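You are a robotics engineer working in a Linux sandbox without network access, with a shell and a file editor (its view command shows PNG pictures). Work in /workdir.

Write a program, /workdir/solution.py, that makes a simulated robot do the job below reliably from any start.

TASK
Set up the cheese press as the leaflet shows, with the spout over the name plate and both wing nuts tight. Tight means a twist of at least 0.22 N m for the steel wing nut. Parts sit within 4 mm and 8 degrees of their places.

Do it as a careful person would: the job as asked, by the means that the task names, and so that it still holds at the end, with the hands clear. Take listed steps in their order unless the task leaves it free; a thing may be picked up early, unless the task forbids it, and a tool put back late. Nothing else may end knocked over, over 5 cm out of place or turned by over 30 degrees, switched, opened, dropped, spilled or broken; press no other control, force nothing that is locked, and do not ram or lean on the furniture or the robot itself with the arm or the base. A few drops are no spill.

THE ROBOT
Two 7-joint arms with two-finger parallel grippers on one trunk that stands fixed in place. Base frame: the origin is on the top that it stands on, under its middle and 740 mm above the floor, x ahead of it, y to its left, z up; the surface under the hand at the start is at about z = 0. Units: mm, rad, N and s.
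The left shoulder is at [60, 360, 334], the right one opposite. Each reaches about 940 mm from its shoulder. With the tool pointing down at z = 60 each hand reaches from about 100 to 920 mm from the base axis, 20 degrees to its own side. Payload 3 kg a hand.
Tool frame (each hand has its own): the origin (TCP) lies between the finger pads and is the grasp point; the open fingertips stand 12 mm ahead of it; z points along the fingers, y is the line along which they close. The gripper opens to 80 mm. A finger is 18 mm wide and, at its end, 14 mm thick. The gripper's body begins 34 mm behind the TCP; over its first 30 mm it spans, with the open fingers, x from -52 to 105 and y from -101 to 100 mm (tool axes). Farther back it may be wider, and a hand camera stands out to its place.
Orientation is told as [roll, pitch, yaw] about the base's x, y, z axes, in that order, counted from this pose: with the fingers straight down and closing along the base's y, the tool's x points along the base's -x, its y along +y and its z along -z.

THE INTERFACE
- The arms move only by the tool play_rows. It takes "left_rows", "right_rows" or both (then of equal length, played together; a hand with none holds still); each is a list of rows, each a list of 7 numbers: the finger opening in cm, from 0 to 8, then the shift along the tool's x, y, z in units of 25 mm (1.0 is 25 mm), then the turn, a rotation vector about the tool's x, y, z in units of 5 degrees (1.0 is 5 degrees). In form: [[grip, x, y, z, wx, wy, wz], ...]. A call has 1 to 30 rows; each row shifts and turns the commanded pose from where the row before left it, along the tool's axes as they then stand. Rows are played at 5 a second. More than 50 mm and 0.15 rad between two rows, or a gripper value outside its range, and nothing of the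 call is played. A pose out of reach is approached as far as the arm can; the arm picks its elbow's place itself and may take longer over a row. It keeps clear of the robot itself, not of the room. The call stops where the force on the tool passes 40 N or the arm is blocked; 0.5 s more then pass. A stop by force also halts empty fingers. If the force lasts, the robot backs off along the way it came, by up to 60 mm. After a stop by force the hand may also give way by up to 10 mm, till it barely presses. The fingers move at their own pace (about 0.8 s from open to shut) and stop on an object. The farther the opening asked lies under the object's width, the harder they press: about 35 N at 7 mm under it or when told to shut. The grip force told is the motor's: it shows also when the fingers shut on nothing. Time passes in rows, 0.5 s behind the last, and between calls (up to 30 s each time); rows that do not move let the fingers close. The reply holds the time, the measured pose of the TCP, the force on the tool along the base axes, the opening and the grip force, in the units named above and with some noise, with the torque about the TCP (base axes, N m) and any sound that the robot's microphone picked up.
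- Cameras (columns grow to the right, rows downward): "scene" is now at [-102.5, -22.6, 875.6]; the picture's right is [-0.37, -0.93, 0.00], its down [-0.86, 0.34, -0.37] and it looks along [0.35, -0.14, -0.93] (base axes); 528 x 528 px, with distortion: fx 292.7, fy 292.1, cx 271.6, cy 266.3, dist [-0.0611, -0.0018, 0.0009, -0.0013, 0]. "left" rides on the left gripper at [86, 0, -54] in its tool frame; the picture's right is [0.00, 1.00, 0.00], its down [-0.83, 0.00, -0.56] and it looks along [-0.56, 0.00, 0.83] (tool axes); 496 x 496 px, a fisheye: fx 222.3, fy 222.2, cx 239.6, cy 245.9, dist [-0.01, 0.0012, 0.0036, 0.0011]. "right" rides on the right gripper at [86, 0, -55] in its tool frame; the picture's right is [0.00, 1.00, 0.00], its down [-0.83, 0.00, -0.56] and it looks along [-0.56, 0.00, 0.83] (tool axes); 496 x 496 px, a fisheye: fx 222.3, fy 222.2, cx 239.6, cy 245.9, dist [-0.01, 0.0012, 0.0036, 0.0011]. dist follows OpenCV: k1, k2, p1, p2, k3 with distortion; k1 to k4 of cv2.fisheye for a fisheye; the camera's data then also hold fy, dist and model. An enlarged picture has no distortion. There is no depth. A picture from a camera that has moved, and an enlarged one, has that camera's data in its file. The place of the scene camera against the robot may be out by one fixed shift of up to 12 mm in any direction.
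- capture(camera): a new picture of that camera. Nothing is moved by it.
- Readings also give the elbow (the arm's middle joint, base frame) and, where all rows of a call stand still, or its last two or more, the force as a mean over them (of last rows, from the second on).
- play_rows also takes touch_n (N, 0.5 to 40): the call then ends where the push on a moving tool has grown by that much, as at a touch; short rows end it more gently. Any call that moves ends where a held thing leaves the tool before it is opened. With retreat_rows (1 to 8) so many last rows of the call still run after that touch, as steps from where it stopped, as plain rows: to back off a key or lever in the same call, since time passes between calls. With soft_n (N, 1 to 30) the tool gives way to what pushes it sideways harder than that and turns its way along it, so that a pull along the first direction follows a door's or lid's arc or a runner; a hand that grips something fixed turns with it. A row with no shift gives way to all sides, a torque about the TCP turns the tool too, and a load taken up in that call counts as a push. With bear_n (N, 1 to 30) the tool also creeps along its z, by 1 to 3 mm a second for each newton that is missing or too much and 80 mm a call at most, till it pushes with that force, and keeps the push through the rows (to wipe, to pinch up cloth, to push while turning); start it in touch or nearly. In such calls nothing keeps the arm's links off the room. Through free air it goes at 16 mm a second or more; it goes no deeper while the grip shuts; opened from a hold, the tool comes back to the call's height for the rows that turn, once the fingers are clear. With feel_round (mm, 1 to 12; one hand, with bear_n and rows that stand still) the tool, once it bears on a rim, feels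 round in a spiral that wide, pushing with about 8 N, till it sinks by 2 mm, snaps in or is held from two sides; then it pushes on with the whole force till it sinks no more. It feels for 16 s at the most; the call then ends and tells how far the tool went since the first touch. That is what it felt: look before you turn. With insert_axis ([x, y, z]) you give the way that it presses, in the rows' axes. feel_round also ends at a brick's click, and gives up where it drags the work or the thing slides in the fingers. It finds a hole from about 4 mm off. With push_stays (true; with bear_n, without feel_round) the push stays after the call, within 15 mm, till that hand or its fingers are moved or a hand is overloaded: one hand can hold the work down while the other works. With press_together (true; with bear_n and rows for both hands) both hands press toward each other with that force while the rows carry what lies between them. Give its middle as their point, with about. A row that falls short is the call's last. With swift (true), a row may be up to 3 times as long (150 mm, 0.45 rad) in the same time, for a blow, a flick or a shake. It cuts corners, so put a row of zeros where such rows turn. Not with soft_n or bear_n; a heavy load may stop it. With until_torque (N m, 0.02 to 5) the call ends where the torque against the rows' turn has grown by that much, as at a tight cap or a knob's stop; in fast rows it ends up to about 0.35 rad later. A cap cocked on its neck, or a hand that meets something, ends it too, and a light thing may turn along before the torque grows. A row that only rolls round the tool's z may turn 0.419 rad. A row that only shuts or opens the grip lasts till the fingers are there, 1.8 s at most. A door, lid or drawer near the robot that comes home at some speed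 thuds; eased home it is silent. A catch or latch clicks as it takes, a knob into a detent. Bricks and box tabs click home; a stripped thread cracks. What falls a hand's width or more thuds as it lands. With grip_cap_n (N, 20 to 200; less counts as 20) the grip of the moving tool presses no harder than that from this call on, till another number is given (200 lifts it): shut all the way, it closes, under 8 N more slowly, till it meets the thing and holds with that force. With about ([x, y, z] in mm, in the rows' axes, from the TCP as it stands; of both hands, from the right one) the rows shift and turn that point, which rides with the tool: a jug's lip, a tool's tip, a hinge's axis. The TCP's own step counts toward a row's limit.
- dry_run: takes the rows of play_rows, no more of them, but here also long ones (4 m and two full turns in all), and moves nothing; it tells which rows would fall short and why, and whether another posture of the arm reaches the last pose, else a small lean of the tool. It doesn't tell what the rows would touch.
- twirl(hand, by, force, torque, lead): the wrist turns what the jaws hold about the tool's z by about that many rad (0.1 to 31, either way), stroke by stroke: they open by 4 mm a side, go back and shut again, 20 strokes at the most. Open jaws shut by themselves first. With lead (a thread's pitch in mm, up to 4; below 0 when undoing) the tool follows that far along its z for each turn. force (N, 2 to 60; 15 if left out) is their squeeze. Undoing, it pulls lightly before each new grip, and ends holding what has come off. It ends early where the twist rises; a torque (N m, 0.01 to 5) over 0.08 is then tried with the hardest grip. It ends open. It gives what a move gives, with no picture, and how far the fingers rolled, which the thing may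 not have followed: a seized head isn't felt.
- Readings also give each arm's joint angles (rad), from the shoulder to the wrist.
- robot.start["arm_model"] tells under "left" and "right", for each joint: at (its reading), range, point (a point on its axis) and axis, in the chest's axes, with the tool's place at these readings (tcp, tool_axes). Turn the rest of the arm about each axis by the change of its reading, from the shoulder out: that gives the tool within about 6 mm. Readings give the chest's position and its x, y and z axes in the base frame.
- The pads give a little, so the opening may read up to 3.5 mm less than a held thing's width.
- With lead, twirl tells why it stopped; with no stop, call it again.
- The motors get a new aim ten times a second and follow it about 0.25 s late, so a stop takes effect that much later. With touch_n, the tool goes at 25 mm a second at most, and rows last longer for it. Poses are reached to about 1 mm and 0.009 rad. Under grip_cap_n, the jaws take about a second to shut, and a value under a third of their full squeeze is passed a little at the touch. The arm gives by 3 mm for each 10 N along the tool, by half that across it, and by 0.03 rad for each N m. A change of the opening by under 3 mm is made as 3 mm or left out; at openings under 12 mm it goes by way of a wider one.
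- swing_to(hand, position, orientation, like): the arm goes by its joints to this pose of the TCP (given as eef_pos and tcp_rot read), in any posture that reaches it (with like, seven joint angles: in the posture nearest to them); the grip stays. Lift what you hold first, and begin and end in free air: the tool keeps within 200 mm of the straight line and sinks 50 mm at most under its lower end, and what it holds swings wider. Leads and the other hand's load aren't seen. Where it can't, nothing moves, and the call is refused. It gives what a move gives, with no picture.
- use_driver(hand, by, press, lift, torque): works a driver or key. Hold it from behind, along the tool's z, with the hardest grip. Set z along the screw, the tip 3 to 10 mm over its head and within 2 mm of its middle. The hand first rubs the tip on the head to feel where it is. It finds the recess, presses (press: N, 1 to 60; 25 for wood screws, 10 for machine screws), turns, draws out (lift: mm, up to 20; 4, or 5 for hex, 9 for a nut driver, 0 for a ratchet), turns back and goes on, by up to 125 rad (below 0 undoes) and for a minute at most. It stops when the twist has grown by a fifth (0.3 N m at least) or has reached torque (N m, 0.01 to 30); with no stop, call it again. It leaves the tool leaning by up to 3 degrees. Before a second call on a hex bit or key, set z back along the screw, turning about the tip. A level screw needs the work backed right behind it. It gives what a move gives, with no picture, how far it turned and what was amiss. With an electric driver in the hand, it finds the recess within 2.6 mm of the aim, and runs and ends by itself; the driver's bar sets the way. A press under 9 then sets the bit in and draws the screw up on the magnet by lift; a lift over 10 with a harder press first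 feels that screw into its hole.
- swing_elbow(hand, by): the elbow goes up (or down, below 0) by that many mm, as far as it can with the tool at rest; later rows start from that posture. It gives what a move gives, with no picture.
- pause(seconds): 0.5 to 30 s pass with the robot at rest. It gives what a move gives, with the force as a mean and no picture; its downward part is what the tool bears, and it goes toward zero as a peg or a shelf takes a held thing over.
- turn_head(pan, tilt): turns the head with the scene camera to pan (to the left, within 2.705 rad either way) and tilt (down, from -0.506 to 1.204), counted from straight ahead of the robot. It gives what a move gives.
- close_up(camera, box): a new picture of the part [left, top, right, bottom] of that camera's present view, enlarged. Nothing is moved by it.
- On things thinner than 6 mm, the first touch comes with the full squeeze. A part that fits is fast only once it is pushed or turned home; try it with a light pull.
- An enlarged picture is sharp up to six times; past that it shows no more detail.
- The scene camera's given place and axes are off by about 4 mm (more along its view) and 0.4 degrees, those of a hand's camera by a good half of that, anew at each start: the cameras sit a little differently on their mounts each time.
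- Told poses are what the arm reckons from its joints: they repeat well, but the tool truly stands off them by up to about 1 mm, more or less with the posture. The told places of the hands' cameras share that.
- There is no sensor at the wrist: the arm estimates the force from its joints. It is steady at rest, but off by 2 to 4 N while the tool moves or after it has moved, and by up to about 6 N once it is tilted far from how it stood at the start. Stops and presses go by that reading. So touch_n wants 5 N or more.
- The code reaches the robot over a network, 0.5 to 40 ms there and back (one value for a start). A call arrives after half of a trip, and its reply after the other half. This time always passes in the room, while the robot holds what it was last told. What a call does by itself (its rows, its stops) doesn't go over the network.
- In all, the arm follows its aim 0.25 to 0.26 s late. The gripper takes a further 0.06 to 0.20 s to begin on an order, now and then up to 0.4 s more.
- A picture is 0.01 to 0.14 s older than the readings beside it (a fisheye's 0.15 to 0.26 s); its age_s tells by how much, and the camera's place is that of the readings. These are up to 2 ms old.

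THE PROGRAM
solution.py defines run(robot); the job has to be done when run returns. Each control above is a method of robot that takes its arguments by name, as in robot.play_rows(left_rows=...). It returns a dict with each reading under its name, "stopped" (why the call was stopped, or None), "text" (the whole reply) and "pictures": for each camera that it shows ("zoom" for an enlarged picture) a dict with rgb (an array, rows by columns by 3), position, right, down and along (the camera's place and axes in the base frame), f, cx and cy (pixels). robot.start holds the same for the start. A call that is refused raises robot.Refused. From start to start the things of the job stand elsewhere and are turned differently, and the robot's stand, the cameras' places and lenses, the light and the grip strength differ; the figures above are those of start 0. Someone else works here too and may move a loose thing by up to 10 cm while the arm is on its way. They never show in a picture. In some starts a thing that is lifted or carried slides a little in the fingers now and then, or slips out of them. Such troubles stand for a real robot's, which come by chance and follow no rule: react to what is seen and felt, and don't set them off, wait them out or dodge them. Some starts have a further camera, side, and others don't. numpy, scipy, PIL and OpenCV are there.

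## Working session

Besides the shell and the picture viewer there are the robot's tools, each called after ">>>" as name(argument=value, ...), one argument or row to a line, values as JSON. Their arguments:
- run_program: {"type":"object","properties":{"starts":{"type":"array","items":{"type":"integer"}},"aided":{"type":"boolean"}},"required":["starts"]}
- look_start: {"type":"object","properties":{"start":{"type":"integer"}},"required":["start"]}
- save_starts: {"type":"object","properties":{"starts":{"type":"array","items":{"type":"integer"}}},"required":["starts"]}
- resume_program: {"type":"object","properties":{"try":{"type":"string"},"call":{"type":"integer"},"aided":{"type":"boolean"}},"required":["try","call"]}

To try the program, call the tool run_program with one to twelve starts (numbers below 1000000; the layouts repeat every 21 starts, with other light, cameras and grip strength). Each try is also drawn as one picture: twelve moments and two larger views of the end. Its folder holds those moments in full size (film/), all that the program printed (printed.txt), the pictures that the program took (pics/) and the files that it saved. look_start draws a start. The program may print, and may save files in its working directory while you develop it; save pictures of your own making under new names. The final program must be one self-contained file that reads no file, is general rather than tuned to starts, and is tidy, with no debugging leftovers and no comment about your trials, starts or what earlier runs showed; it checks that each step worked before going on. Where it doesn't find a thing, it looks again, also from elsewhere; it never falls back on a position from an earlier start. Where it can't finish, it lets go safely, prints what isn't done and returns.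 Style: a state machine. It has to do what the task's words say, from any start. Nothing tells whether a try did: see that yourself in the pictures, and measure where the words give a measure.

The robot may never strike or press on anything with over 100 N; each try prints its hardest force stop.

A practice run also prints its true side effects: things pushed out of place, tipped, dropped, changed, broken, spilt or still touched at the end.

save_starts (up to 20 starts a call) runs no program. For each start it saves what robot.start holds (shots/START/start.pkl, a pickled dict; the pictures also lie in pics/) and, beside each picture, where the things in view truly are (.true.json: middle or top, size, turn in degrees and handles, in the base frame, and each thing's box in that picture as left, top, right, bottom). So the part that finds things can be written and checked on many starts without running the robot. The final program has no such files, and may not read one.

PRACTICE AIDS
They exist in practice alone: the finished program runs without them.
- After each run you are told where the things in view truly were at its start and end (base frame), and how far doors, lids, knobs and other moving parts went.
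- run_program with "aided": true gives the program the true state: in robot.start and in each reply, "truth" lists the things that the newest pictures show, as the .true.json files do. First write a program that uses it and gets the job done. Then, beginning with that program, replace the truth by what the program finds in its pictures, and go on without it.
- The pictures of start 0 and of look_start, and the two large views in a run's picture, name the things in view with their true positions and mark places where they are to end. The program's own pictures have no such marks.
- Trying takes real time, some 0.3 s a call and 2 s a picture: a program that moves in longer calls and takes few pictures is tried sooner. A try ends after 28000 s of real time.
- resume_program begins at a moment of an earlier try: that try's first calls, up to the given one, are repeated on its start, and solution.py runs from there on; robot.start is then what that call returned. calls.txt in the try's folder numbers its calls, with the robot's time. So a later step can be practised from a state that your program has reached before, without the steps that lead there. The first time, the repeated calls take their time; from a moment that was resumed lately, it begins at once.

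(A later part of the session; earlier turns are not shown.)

```bash
cd /workdir && cat src/h_*.py src/i_*.py
```

```text
# ---------------------------------------------------------------------------------------------
# Finding the things on the table
# ---------------------------------------------------------------------------------------------
TABLE_X, TABLE_LENGTH, WALL_GAP = (-80.0, 775.0), 1395.0, 70.0
CELL = 3
ROBOT_SHAPE = drum(62, 0, 140, 99) + drum(40, 0, 450, 99) + together(
    (box((-95, 85), (-100, 100), (0, 40), 99) + drum(78, 0, 140, 99).at(flat(50, 0))
     + drum(68, 0, 450, 99).at(flat(60, 0))).at(flat(0, y)) for y in (-360, 360))


def likeness(tone, colour):
    mean, spread = np.array(colour, np.float32)
    return np.exp(-0.5 * (((tone - mean) / spread) ** 2).sum(-1))


def paint(image, pixels, value):
    cv2.fillConvexPoly(image, cv2.convexHull(np.clip(pixels, -9999, 9999).round().astype(np.int32)), value)


def disc(radius):
    return cv2.getStructuringElement(cv2.MORPH_ELLIPSE, (2 * int(radius) + 1,) * 2)


def on_table(points, table, margin):
    """Which points lie on the table, whose left edge is at y = table."""
    x, y = points[..., 0], points[..., 1]
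    return (x > TABLE_X[0] + margin) & (x < TABLE_X[1] - margin) & (y > table - TABLE_LENGTH + margin) & (y < table - margin)


class Chart:
    """A plan view with its tones against the table's, and the part of it that is not yet accounted for."""

    def __init__(self, view):
        self.view = view
        tone = cv2.resize(view.tone, None, fx=1 / CELL, fy=1 / CELL, interpolation=cv2.INTER_AREA)
        cells = np.stack(np.meshgrid(np.arange(tone.shape[1]), np.arange(tone.shape[0])), -1)
        self.ground = view.place(cells * CELL + (CELL - 1) / 2, 0)
        x, y = self.ground[..., 0], self.ground[..., 1]
        table = np.median(tone[(x > 130) & (x < 520) & (np.abs(y) < 450)], axis=0)
        for _ in range(2):
            bare = (likeness(tone - table, BARE) ** 2 + 1e-3)[..., None] * np.ones(3, np.float32)
            table = cv2.GaussianBlur(tone * bare, (0, 0), 45 / CELL) / cv2.GaussianBlur(bare, (0, 0), 45 / CELL)
            table = np.median(table[(x > 130) & (x < 520) & (np.abs(y) < 450)], axis=0) * 0.2 + table * 0.8
        self.plain, self.tone = tone, tone - table
        self.open = np.ones(x.shape, np.uint8)
        self.account_for(view.cover + ROBOT_SHAPE)

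    def cells(self, points):
        return (self.view.project(points)[0] - (CELL - 1) / 2) / CELL

    def silhouette(self, shape):
        inside = np.zeros_like(self.open)
        for hull in shape.hulls:
            paint(inside, self.cells(hull), 1)
        return inside

    def account_for(self, shape, margin=0):
        self.open &= 1 - cv2.dilate(self.silhouette(shape), disc(margin / CELL))

    def left_edge(self):
        """The y of the table's edge along the wall."""
        x, y = self.ground[0, :, 0], self.ground[3:-3, 0, 1]
        rows = np.median(self.plain[:, (x > 130) & (x < 700), 1:], axis=1)
        step = np.linalg.norm(rows[6:] - rows[:-6], axis=1) + np.linalg.norm(rows[4:-2] - rows[2:-4], axis=1)
        return y[(step * (y > 420)).argmax()]

    def clutter(self, table, width):
        """Solids round the unknown things of that width or more, which are then accounted for."""
        strange = (likeness(self.tone, ANY_BARE) < 0.25) & (self.ground[..., 0] > 140) & on_table(self.ground, table, 6)
        strange = cv2.morphologyEx(strange * self.open, cv2.MORPH_OPEN, disc(1))
        strange = cv2.morphologyEx(cv2.morphologyEx(strange, cv2.MORPH_CLOSE, disc(3)), cv2.MORPH_OPEN, disc(2))
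        count, labels = cv2.connectedComponents(strange)
        solids = []
        for patch in (labels == label for label in range(1, count)):
            inner = 2 * CELL * cv2.distanceTransform(patch.astype(np.uint8), cv2.DIST_L2, 3).max()
            if inner >= width:
                points = self.ground[patch]
                paint(self.open, self.cells(np.vstack([points + shift for shift in circle(10, 0, 8)])), 0)
                if points[:, 1].mean() * self.view.camera.p[1] > 0:
                    solids.append(prism_round(points, 0, min(175, 3.5 * inner), 12))
        return solids

    def guesses(self, kind, rest, table, keep):
        """Poses at which the kind's colour fills its outline and ends there."""
        like = likeness(self.tone, kind.colour) * self.open
        hulls = [rest.pose.apply(hull) for hull in kind.shape.hulls[:1 if kind is BASE else None]]
        if kind is LEAFLET:
            hulls = box((-210, 210), (-96.5, -72), (0, 24), 99).hulls
        height = np.vstack(hulls)[:, 2].max() * 0.75
        scale = self.view.camera.p[2] / (self.view.camera.p[2] - height) / CELL
        size = int(np.linalg.norm(np.vstack(hulls)[:, :2], axis=1).max() * scale) + 7
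        angles = np.arange(0, max(rest.period, 0.01), np.pi / 18 if size > 40 else np.pi / 9)
        if kind is LEAFLET:
            angles = np.radians(np.arange(-120, -59, 3))
        scores = []
        for yaw in angles:
            inside = np.zeros((2 * size + 1,) * 2, np.uint8)
            for hull in hulls:
                paint(inside, (hull @ yawed(yaw).T)[:, :2] * (scale, -scale) + size, 1)
            around = cv2.dilate(inside, disc(6)) - cv2.dilate(inside, disc(2))
            scores.append(cv2.filter2D(like, -1, inside / inside.sum() - around / around.sum(),
                                       borderType=cv2.BORDER_CONSTANT))
        score, yaw = np.max(scores, 0), angles[np.argmax(scores, 0)]
        places = self.view.camera.p + (self.ground - self.view.camera.p) / (scale * CELL)
        score *= on_table(places, table, 22)
        found = []
        while len(found) < keep and score.max() > 0.12:
            peak = np.unravel_index(score.argmax(), score.shape)
            found.append((score[peak], flat(*places[peak][:2], 0, yaw[peak])))
            cv2.circle(score, (int(peak[1]), int(peak[0])), min(size - 2, 14), 0, -1)
        return found

    def colour_share(self, thing):
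        """How well the open part of the thing's outline is filled with its colour, and how much of it is open."""
        inside = self.silhouette(thing.shape)
        shown = (inside & self.open) > 0
        return likeness(self.tone[shown], thing.kind.colour).sum() / (shown.sum() + 1), shown.sum() / (inside.sum() + 1)


def locate(shape, guesses, views, reach, freedom, cover=NOTHING):
    """The best fit of the shape near the guesses."""
    starts, pitch = [], 0.0
    for view in views:
        more, step = scan(shape, guesses, view, reach, cover)
        starts, pitch = starts + more, max(pitch, step)
    fits = [refine(shape, start, views, freedom, 1.5 * pitch, cover=cover) for start in starts]
    return max(fits, key=lambda fit: fit.match * fit.count / (fit.count + 10), default=Fit(guesses[0], 0.0, 0.0))


def turns_of(kind, rest, spot):
    """Poses that a rough guess of a resting thing may stand for."""
    if kind is TRAY:
        angles = np.arange(0, 2 * np.pi, 0.08)
    elif not rest.period:
        angles = [0.0]
    elif kind in (LEAFLET, BASE, BEAM):
        angles = np.arange(-3, 4) * 0.035
    else:
        angles = np.add.outer(np.arange(0, rest.period, np.pi), np.arange(-2, 3) * 0.17).ravel()
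    return [spot @ flat(0, 0, 0, yaw) @ rest.pose for yaw in angles]


def find(kind, charts, table, known, rests):
    """All that looks like the kind in the charts, best first."""
    cover, found = together(thing.shape for thing in known), []
    for rest in rests:
        guesses = sorted(((*guess, chart) for chart in charts for guess in chart.guesses(kind, rest, table, 8)),
                         key=lambda guess: -guess[0])
        for score, spot, chart in guesses[:12]:
            if score < 0.45 * guesses[0][0]:
                break
            freedom = ON_TABLE if rest.period else ROUND_ON_TABLE
            fit = locate(kind.shape, turns_of(kind, rest, spot), [chart.view], 30 if kind is LEAFLET else 14, freedom, cover)
            thing = Thing(kind, fit.pose)
            share, shown = chart.colour_share(thing)
            thing.match = fit.match * min(1, share / 0.35) * min(1, shown / 0.8) * fit.count / (fit.count + 5)
            found.append(thing)
    return sorted(found, key=lambda thing: -thing.match)


def pick_out(kind, count, charts, table, known, doubted=()):
    """Up to so many things of the kind, which are then accounted for. Other rests are tried if the first is poor."""
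    def worth(thing):
        return thing.match * 0.7 ** sum(k is kind and np.linalg.norm(p - thing.middle) < 15 for k, p in doubted)

    found = []
    for rests in (kind.rests[:1], kind.rests[1:]):
        found = sorted(found + find(kind, charts, table, known, rests), key=worth, reverse=True)
        best = []
        for thing in found:
            if worth(thing) > 0.35 and all(np.linalg.norm(thing.middle - other.middle) > 17 for other in best):
                best.append(thing)
        if len(best) >= count and worth(best[count - 1]) > 0.7:
            break
    for thing in best[:count]:
        for chart in charts:
            chart.account_for(thing.shape, 6)
    return best[:count]


# ---------------------------------------------------------------------------------------------
# The hand cameras
# ---------------------------------------------------------------------------------------------
CAMERA = np.array([86.0, 0.0, -54.0])
# The borders of one finger's black pad in the tool frame, with the jaws wide open.
PAD_LINES = np.array([[(7.5, 50.1, -3.95), (8.0, 49.75, 8.1)], [(5.8, 48.95, -4.9), (-8.7, 48.95, -4.9)],
                      [(7.45, 43, 10.6), (7.45, 48, 10.6)], [(-9.95, 42, -4.85), (-9.95, 48, -4.85)]])
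PADS = marks(*(line(a * (1, side, 1), b * (1, side, 1), NONE, NONE, 0.6) for a, b in PAD_LINES for side in (1, -1)))


class Eye:
    """A hand's camera, with the shift that corrects its told place."""

    def __init__(self, hand):
        self.hand, self.shift = hand, NONE

    def view(self, picture):
        return View.of(picture, self.hand.pose.R @ self.shift, gripper_shape(self.hand.gap).at(self.hand.pose))

    def wide(self):
        self.hand.link.call("pause", seconds=0.5)
        return self.view(self.hand.link.call("capture", camera=self.hand.side)["pictures"][self.hand.side])

    def zoom(self, wide, points):
        pixels, last = wide.project(points)[0], len(wide.tone) - 1
        half = np.clip(np.ptp(pixels, axis=0).max() / 2, 25, last / 2)
        middle = np.clip((pixels.min(0) + pixels.max(0)) / 2, half, last - half)
        region = [int(value) for value in (*(middle - half), *(middle + half))]
        return self.view(self.hand.link.call("close_up", camera=self.hand.side, box=region)["pictures"]["zoom"])

    def views(self, wide, shape, margin):
        """An enlarged view of the shape if it shows small; else the wide one, and enlarged ones of its small pieces."""
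        def small(hulls, size):
            grown = [np.vstack([hull + shift for shift in circle(margin, 0, 4)]) for hull in hulls]
            shown = [(points, *wide.project(points)) for points in grown]
            return [self.zoom(wide, points) for points, pixels, inside in shown
                    if inside.all() and np.ptp(pixels, axis=0).max() < size]

        return small([shape.corners], 200) or [wide, *small(shape.hulls, 80)]

    def plan_view(self):
        wide = self.wide()
        x, y = wide.camera.p[:2].round()
        outward = 1 if self.hand.side == "left" else -1
        tiles = [self.zoom(wide, circle(325, 0, 8, x + dx, y + outward * dy)[1::2])
                 for dx in (-170, 230) for dy in (-480, -90, 300)]
        return plan_view([wide, *tiles], (-100, 900), (y - 660, y + 660))

    def calibrate(self):
        """Finds the camera's true place from where it sees the open fingers."""
        self.hand.jaws(80)
        self.shift = NONE
        view = self.zoom(self.wide(), self.hand.pose.apply([(0, -58, 0), (0, 58, 0)]))
        view.cover, tool = NOTHING, self.hand.pose
        fit = max((refine(PADS, tool @ flat(0, y, z), [view], np.array([4, 4, 4, 0, 0, 0.0]), 2.5, tool.R)
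                   for y in (-3, 0, 3) for z in (-3, 0, 3)), key=lambda fit: fit.match)
        if fit.match < 0.6:
            raise Trouble(f"the {self.hand.side} camera does not show the fingers")
        self.shift = -tool.inverse().apply(fit.pose.p)


# ---------------------------------------------------------------------------------------------
# What is known of the room
# ---------------------------------------------------------------------------------------------
BACK_WALL = prism(1275, 0, 0, 2000, 0, (500, 2000))
WALL_SHELF = prism(1160, 0, 520, 2000, 0, (500, 2000))
UNSURVEYED = prism(400, 0, 0, 270, 0, (250, 2000))


class Room:
    def __init__(self):
        self.table = None
        self.leaflet = None
        self.base = None
        self.clutter = []
        self.loose = []
        self.placed = []
        self.doubted = []

    @property
    def press(self):
        return [self.base, *self.placed]

    @property
    def things(self):
        return [thing for thing in (self.leaflet, *self.press, *self.loose) if thing]

    def cover(self, *left_out):
        return together(thing.shape for thing in self.things if thing not in left_out)

    def solids(self):
        """The solids that the arms keep clear of, by the thing that they belong to."""
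        solids = {thing: thing.solids for thing in (*self.loose, *self.placed)}
        rest = UNSURVEYED if self.table is None else prism(0, self.table + WALL_GAP + 1000, 0, 2000, 0, (2000, 1000))
        solids["room"] = [BACK_WALL, WALL_SHELF, rest, *self.clutter]
        if self.base:
            solids["board"], solids["rods"] = self.base.solids[:1], self.base.solids[1:]
            solids["pegs"] = [prism(*peg[:2], 0, PEG_TOP, 4) for peg in self.base.pose.apply(PEGS)]
        if self.leaflet:
            pose = self.leaflet.pose
            solids["leaflet"] = [prism(*pose.p[:2], 0, 268, 4, (214, 96.5), pose.yaw, 0.58)]
        return solids

    def move_press(self, change):
        for thing in self.press:
            thing.pose = change @ thing.pose

    def fit_press(self, views, reach, cover=NOTHING):
        """Fits the base with all that is on it; it counts as moved only if it is seen well."""
        pose = self.base.pose
        whole = together(thing.shape for thing in self.press).at(pose.inverse())
        fit = locate(whole, [pose], views, reach, ON_TABLE, cover + self.cover(*self.press))
        if fit.match > SEEN and fit.count > 40:
            self.move_press(fit.pose @ pose.inverse())
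            return True
        return False

    def greyness(self, view, side):
        """By how much the middle of a long side of the base is less yellow than its ends; nan if it is hidden."""
        def yellowness(xs):
            points = self.base.pose.apply([(x, side * (BOARD_HALF[1] + 2), z) for x in xs for z in (11, 16, 21)])
            pixels, shown = view.project(points)
            shown &= ~(view.cover + self.cover(self.base)).hides(view.camera.p, points)
            return np.median(sample(view.tone, pixels[None, shown])[0, :, 2]) if shown.mean() > 0.3 else np.nan

        return yellowness([*range(-112, -66, 4), *range(68, 113, 4)]) - yellowness(range(-44, 45, 4))

    def refit(self, thing, views, reach):
        """Fits a thing to close views near where it was seen, in its other rests too; tells whether it is there."""
        kind, cover = thing.kind, self.cover(thing, *([self.base] if thing.on_press else []))
        spot = flat(*thing.middle[:2])

        def fit_near(guesses):
            freedom = ROUND_ON_TABLE if kind.is_round and abs(guesses[0].R[2, 2]) > 0.99 else ON_TABLE
            rough = locate(kind.shape, guesses if freedom[5] else guesses[:1], views, reach, freedom, cover)
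            return refine(kind.shape, rough.pose, views, freedom, 2, cover=cover)

        fit = fit_near([spot @ flat(0, 0, 0, yaw * reach / kind.size) @ spot.inverse() @ thing.pose for yaw in (0, -0.6, 0.6)])
        for rest in kind.rests if fit.match < SURE and not thing.on_press else ():
            other = fit_near([spot @ spin @ rest.pose for spin in yaws(int(kind.size))])
            fit = other if other.match > fit.match + 0.05 else fit
        doubts = sum(k is kind and np.linalg.norm(p - thing.middle) < 15 for k, p in self.doubted)
        if fit.match < SEEN * 0.9 ** doubts:
            return False
        thing.pose = fit.pose
        return True

    def survey(self, views, wanted):
        """Finds the base, the wanted kinds and what else stands on the table."""
        charts = [Chart(view) for view in views]
        if self.table is None:
            self.table = charts[0].left_edge()
        self.loose, self.clutter, known = [], [], []

        def look_for(kind, count=1):
            found = pick_out(kind, count, charts, self.table, known, self.doubted) if count else []
            known.extend(found)
            return found

        self.leaflet = next(iter(look_for(LEAFLET)), self.leaflet)
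        if self.base is None:
            self.base = next(iter(look_for(BASE)), None)
        elif not self.fit_press(views, 8):
            for base in pick_out(BASE, 1, charts, self.table, known):
                turned = wrap(base.pose.yaw - self.base.pose.yaw, np.pi)
                self.move_press(flat(*base.pose.p, self.base.pose.yaw + turned) @ self.base.pose.inverse())
        if self.base:
            known.extend(thing for thing in self.press if thing not in known)
            for chart in charts:
                chart.account_for(together(thing.shape for thing in self.press), 6)
        for kinds, width in (((TRAY, HOOP, BEAM, FOLLOWER), 62), ((SPRING, NUT, PUSHER), 18)):
            for kind in kinds:
                self.loose += look_for(kind, wanted.count(kind))
            self.clutter += [solid for chart in charts for solid in chart.clutter(self.table, width)]

    def free_spots(self, thing, count):
        """Well spread places on the table with room for the thing, each with its cost."""
        spots = np.array([(x, y, 10.0) for x in range(170, 621, 30) for y in range(-660, 661, 30)])
        solids = [solid for owner, own in self.solids().items() if owner is not thing for solid in own]
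        free = prism_distance(spots, solids + ROBOT_SOLIDS) - thing.kind.size
        cost = (np.linalg.norm(spots[:, :2] - (400, 0.4 * self.base.pose.p[1]), axis=1) / 130
                + np.maximum(0, 70 - free) / 25)
        cost[(free < 15) | ~on_table(spots, self.table, thing.kind.size + 60)] = np.inf
        found = []
        while len(found) < count and np.isfinite(cost.min()):
            best = cost.argmin()
            found.append((spots[best, :2], cost[best]))
            cost[np.linalg.norm(spots - spots[best], axis=1) < 110] = np.inf
        return found
```

```bash
cd /workdir && sed -n 1,330p src/j_job.py
```

```text
# ---------------------------------------------------------------------------------------------
# The steps of the leaflet, and how to carry them out
# ---------------------------------------------------------------------------------------------
HOVER, CLEAR_OF_RODS = 90.0, 255.0
# Ways off the table: how far up, how far back along leaning fingers, and the cost.
LIFTS = [(HOVER, 0, 0), (50, 0, 2), (60, 35, 3)]
FINGER_TIPS = np.array([(x, y, 12.0) for x in (-9, 9) for y in (-22, 22)])
PROBES = np.array([(0, 0, 0), (1.4, 0, 0), (-1.4, 0, 0), (0, 1.4, 0), (0, -1.4, 0), (2.8, 0, 0), (-2.8, 0, 0)], float)
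IN_HAND = np.array([4.0, 0.7, 4.0, 0.04, 0.1, 0.04])
ON_ROD = np.array([10.0, 10.0, 5.0, 0, 0, 0.3])
JUST_GRIPPED = np.array([2.0, 2.0, 0, 0, 0, 0.08])


@dataclass
class Step:
    """A part's seat in the base's frame, the turns that it may have there, and the guide that it goes into or over.

    Heights are those of the part's foot: it is lined up at over, goes in gently down to through, and is let down
    to low; it sits right if it gets down to high.
    """
    kind: Kind
    seat: Pose
    turns: list
    guide: Shape
    over: float
    through: float
    low: float
    high: float

    @property
    def on_rod(self):
        return self.over > ROD_TOP


ROD_ENDS = twice(ROD_END.at(flat(ROD_X, 0)))
STEPS = [Step(TRAY, flat(0, 0, 32), yaws(1), BASE.shape, 57, 40, 29.5, 35),
         Step(HOOP, flat(0, 0, 36), yaws(16), TRAY_SHAPE.at(flat(0, 0, 32)), 64, 44, 33.5, 38.5),
         Step(FOLLOWER, flat(0, 0, 84), yaws(12), HOOP_SHAPE.at(flat(0, 0, 36)), 120, 106, 82, 88),
         Step(PUSHER, flat(0, 0, 96), yaws(12), HOOP_SHAPE.at(flat(0, 0, 36)) + FOLLOWER_SHAPE.at(flat(0, 0, 84)),
              126, 112, 94, 100),
         Step(BEAM, flat(0, 0, 148), yaws(2), ROD_ENDS, 226, 213, 146.5, 152),
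         *(Step(SPRING, flat(x, 0, 170), yaws(12), ROD_END.at(flat(x, 0)), 226, 213, 172.5, 190) for x in (-ROD_X, ROD_X)),
         *(Step(NUT, flat(x, 0, 209), yaws(12), ROD_END.at(flat(x, 0)), 226, 213, 210.5, 214) for x in (-ROD_X, ROD_X))]


@dataclass
class Plan:
    """A hand takes a thing, seen as lying at pose, by a grasp and brings it to one of the aims."""
    cost: float
    thing: Thing
    pose: Pose
    grasp: Pose
    pick: Reach
    put: Reach
    aims: list
    to_press: bool

    def over(self, height=None):
        """The tool's pose on its way to the thing, so high over the grasp; without a height, at the way's start."""
        way = self.pick.hand.chain.pose(self.pick.entry).p - (self.pose @ self.grasp).p
        return (self.thing.pose @ self.grasp).shifted(way if height is None else way * height / way[2])


def level(tool, floor):
    """Whether the jaws come from above, close level and stay over the floor."""
    return abs(tool.R[2, 1]) < 0.15 and tool.R[2, 2] < -0.3 and tool.apply(FINGER_TIPS)[:, 2].min() > floor + 0.3


class Chooser:
    """Chooses the hand, the grasp and the postures with which a part is moved."""

    def __init__(self, planner, room):
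        self.planner, self.room = planner, room

    def touches(self, step):
        """What the fingers may come close to at the step's seat."""
        return ("board", *self.room.placed, *(("rods",) if step.on_rod else ()))

    def puts(self, hand, step, grasps, aims, to_press, idle):
        """Reaches that lay the part at the aims (pose and cost), with the grasp and the aim of each."""
        pairs = [(grasp, aim, cost) for grasp in grasps for aim, cost in aims if to_press or level(aim @ grasp.pose, 0)]
        ways = [[aim @ grasp.pose, (aim @ grasp.pose).shifted(UP * (CLEAR_OF_RODS - aim.p[2] if to_press else HOVER))]
                for grasp, aim, _ in pairs]
        reaches = self.planner.reaches(hand, ways, Load(step.kind.opening), self.touches(step) if to_press else ("table",),
                                       [cost for *_, cost in pairs], idle)
        return [(reach, *pairs[reach.index][:2]) for reach in reaches]

    def picks(self, hand, step, thing, grasps, idle):
        """Reaches that take the thing, with the grasp and the thing's pose of each; from less high if need be."""
        floor = thing.shape.corners[:, 2].min()
        pairs = [(grasp, thing.pose @ spin) for grasp in grasps for spin in thing.kind.spins
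                 if level(thing.pose @ spin @ grasp.pose, floor)]
        touches = (thing, "table", *(self.touches(step) if thing.on_press else ()))
        tools = [pose @ grasp.pose for grasp, pose in pairs]
        for lift, back, cost in [(CLEAR_OF_RODS - floor, 0, 0)] if thing.on_press else LIFTS:
            ways = [[tool, tool.shifted(at_height(-back * tool.R[:, 2], lift))] for tool in tools]
            reaches = self.planner.reaches(hand, ways, Load(thing.kind.opening), touches, [cost] * len(ways), idle)
            if reaches:
                break
        return [(reach, *pairs[reach.index]) for reach in reaches]

    def seat_aims(self, step):
        return [(self.room.base.pose @ step.seat @ spin, 0.0) for spin in step.turns]

    def table_aims(self, thing):
        """Poses on free spots of the table, upright or lying as the thing does now."""
        foot = thing.shape.corners[:, 2].min()
        rests = [(ORIGIN, 0.0)]
        if thing.pose.R[2, 2] < 0.9 and not thing.on_press:
            rests.append((thing.pose.shifted(-at_height(thing.middle, foot)), 2.0))
        return [(flat(*spot) @ spin @ rest, cost + more) for spot, cost in self.room.free_spots(thing, 3)
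                for spin in yaws(8) for rest, more in rests]

    def plans(self, step, thing, grasps, to_press, idle):
        plans, aims = [], self.seat_aims(step) if to_press else self.table_aims(thing)
        for hand in self.planner.hands:
            picks = self.picks(hand, step, thing, grasps, idle)
            usable = list(dict.fromkeys(grasp for _, grasp, _ in picks))[:None if to_press else 6]
            puts = self.puts(hand, step, usable, aims, to_press, idle)
            for grasp in usable:
                own = [put for put, taken, _ in puts if taken is grasp][:40]
                for pick, _, pose in [entry for entry in picks if entry[1] is grasp][:12] if own else ():
                    put = min(own, key=lambda reach: reach.cost_from(pick.entry))
                    cost = grasp.cost + pick.cost_from(hand.q) + put.cost_from(pick.entry)
                    plans.append(Plan(cost, thing, pose, grasp.pose, pick, put, aims, to_press))
        return plans

    def passable(self, plan):
        """Whether the other arm gets out of the way, and this one has a way to the thing and one with it."""
        planner, hand, idle = self.planner, plan.pick.hand, plan.pick.idle
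        mate = planner.other(hand)
        if not (planner.route(mate, mate.q, idle, mate.load, hand.q) and planner.route(hand, hand.q, plan.pick.entry, Load(80.0), idle)):
            return False
        own = planner.solids.pop(plan.thing)
        way = planner.route(hand, plan.pick.entry, plan.put.entry, plan.thing.kind.load(plan.grasp.inverse()), idle)
        planner.solids[plan.thing] = own
        return way is not None

    def best(self, step, things, to_press, idle, whim):
        """The best plan that is passable. Awkward grasps are only weighed if the easy ones give nothing good."""
        plans, least = [], -1.0
        for most in (0.1, 1.3, 2.5, np.inf):
            grasps = [grasp for grasp in step.kind.grasps if least < grasp.cost <= most and (grasp.seats or not to_press)]
            plans += [plan for thing in things if grasps for plan in self.plans(step, thing, grasps, to_press, idle)]
            if min((plan.cost for plan in plans), default=np.inf) < most + 4:
                break
            least = most
        plans.sort(key=lambda plan: plan.cost + whim * self.planner.random.random())
        return next((plan for plan in plans[:8] if self.passable(plan)), None)

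    def choose(self, step, whim):
        """A plan straight to the seat or, failing that, to a better place on the table."""
        things = [thing for thing in self.room.loose if thing.kind is step.kind]
        things = [thing for thing in things if thing.on_press] or things
        for to_press in (True, False):
            for idle in IDLE:
                if plan := self.best(step, things, to_press, idle, whim):
                    return plan
        raise Trouble(f"no arm can move the {step.kind.name}")


# ---------------------------------------------------------------------------------------------
# Turning a wing nut: the half shut jaws push its wings round like a fork
# ---------------------------------------------------------------------------------------------
FORK_Z, FORK_ENTRY, FORK_GAP, FORK_OPEN = 223.0, 275.0, 20.0, 54.0
FORK_LEAD, FORK_PLAY = 0.35, 0.38
STROKE = np.pi + FORK_PLAY
FAST, SLOW = 0.4, 0.07
NUT_SEAT, NUT_PITCH = 202.0, 1.25
SNUG, TIGHT = 0.45, 0.55


class Fork:
    """A hand over a rod. Its roll counts clockwise from the yaw at which its strokes begin."""

    def __init__(self, hand, nut, yaw):
        self.hand, self.nut, self.yaw = hand, nut, yaw

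    @staticmethod
    def way(centre, yaw):
        return [*(Pose(at_height(centre, FORK_Z), tool_down(yaw - roll)) for roll in np.linspace(STROKE + 0.1, 0, 4)),
                Pose(at_height(centre, FORK_ENTRY), tool_down(yaw))]

    @property
    def roll(self):
        return (self.yaw - heading(-self.hand.aim.R[:, 0]) + 1) % (2 * np.pi) - 1

    def roll_to(self, roll, pace, **options):
        """Tells whether the twist stopped the hand."""
        stop = self.hand.roll(roll - self.roll, pace, **options)
        if stop and "torque" not in stop and "left the tool" not in stop:
            raise Hindered(self.hand, stop)
        return stop is not None and "torque" in stop

    def centre_up(self, z):
        self.hand.settle(Pose(at_height(self.nut.pose.p, z), tool_down(self.yaw - self.roll)), 0.8)

    def stroke(self, pace, torque):
        """Turns the nut by up to half a turn; gives the angle, and whether the wings held the jaws back."""
        start = (self.yaw - self.nut.pose.yaw + FORK_LEAD + 0.1) % np.pi - 0.1
        self.roll_to(max(start, 0), FAST)
        self.centre_up(FORK_Z)
        self.hand.jaws(FORK_GAP)
        held = self.roll_to(STROKE, pace, until_torque=torque) and self.hand.squeeze > 4
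        angle = self.roll - start - FORK_PLAY
        self.hand.jaws(FORK_OPEN)
        self.nut.pose = self.nut.pose @ flat(0, 0, -max(angle, 0) * NUT_PITCH / (2 * np.pi), -max(angle, 0))
        return angle, held

    def run_down(self, z):
        for _ in range(20):
            if self.nut.pose.p[2] < z + NUT_PITCH / 4 or self.stroke(FAST, 2 * SNUG)[1]:
                return

    def tighten(self):
        """Slow strokes till the nut stops the hand twice at one place, the second time under a harder twist."""
        self.run_down(NUT_SEAT + 2.3)
        snug = False
        for _ in range(20):
            angle, held = self.stroke(SLOW, TIGHT if snug else SNUG)
            if snug and held and abs(angle) < 0.15:
                return
            snug = held
        raise Trouble("the wing nut does not get tight")


# ---------------------------------------------------------------------------------------------
# The job
# ---------------------------------------------------------------------------------------------
class State(Enum):
    START = auto()
    SURVEY = auto()
    READ_PLATE = auto()
    CHOOSE = auto()
    APPROACH = auto()
    GRASP = auto()
    CARRY = auto()
    SEAT = auto()
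    LAY_DOWN = auto()
    CHECK = auto()
    RUN_DOWN = auto()
    TIGHTEN = auto()
    FINISH = auto()
    RECOVER = auto()
    GIVE_UP = auto()
    DONE = auto()


MOST_SETBACKS, MOST_STATES = 9, 400
STATION_TURNS = (0.0, 0.55, -0.45)


class Job:
    def __init__(self, robot):
        self.link = Link(robot)
        self.hands = [Hand(self.link, side) for side in ("left", "right")]
        self.eyes = {hand: Eye(hand) for hand in self.hands}
        self.room, self.planner = Room(), Planner(self.hands)
        self.chooser = Chooser(self.planner, self.room)
        self.ready = self.plate_known = self.run_in = False
        self.plan = self.aim = self.grip = self.grip_seen = None
        self.to_tighten = [-1, -2, -1]
        self.setbacks = 0

    def run(self):
        state = State.START
        for count in range(MOST_STATES + 1):
            if count == MOST_STATES or self.setbacks > MOST_SETBACKS:
                state = State.GIVE_UP
            self.planner.solids = self.room.solids()
            try:
                state = getattr(self, state.name.lower())()
            except Trouble as trouble:
                print(f"{state.name.lower()}: {trouble}")
                if isinstance(trouble, Hindered):
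                    self.planner.shunned.append((trouble.hand, trouble.hand.q))
                self.setbacks += 1
                state = State.RECOVER
            if state is State.DONE:
                return

    @property
    def step(self):
        return STEPS[len(self.room.placed)]

    @property
    def hand(self):
        return self.plan.pick.hand

    @property
    def eye(self):
        return self.eyes[self.hand]

    @property
    def held(self):
        """The shape of the thing in the hand."""
        return self.plan.thing.kind.shape.at(self.hand.pose @ self.grip)

    def next_task(self):
        if not self.plate_known:
            return State.READ_PLATE
        if len(self.room.placed) < len(STEPS):
            return State.CHOOSE if self.in_sight() else State.SURVEY
        if not self.run_in:
            return State.RUN_DOWN
        return State.TIGHTEN if self.to_tighten else State.FINISH

    def in_sight(self):
        return len(self.room.placed) == len(STEPS) or any(thing.kind is self.step.kind for thing in self.room.loose)

    def park_both(self):
        for hand in sorted(self.hands, key=lambda hand: -abs(hand.pose.p[1])):
            self.planner.park(hand)

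    # -- Looking round -------------------------------------------------------------------------
    def start(self):
        """Lifts both hands out of the cameras' way, and calibrates the cameras."""
        for hand in self.hands:
            hand.rise(330)
        self.park_both()
        for eye in self.eyes.values():
            eye.calibrate()
        self.ready = True
        return State.SURVEY

    def survey(self):
        """Looks over the table from above, from other places too if what is needed next does not show."""
        wanted = [step.kind for step in STEPS[len(self.room.placed):]]
        self.park_both()
        for station in STATION_TURNS:
```

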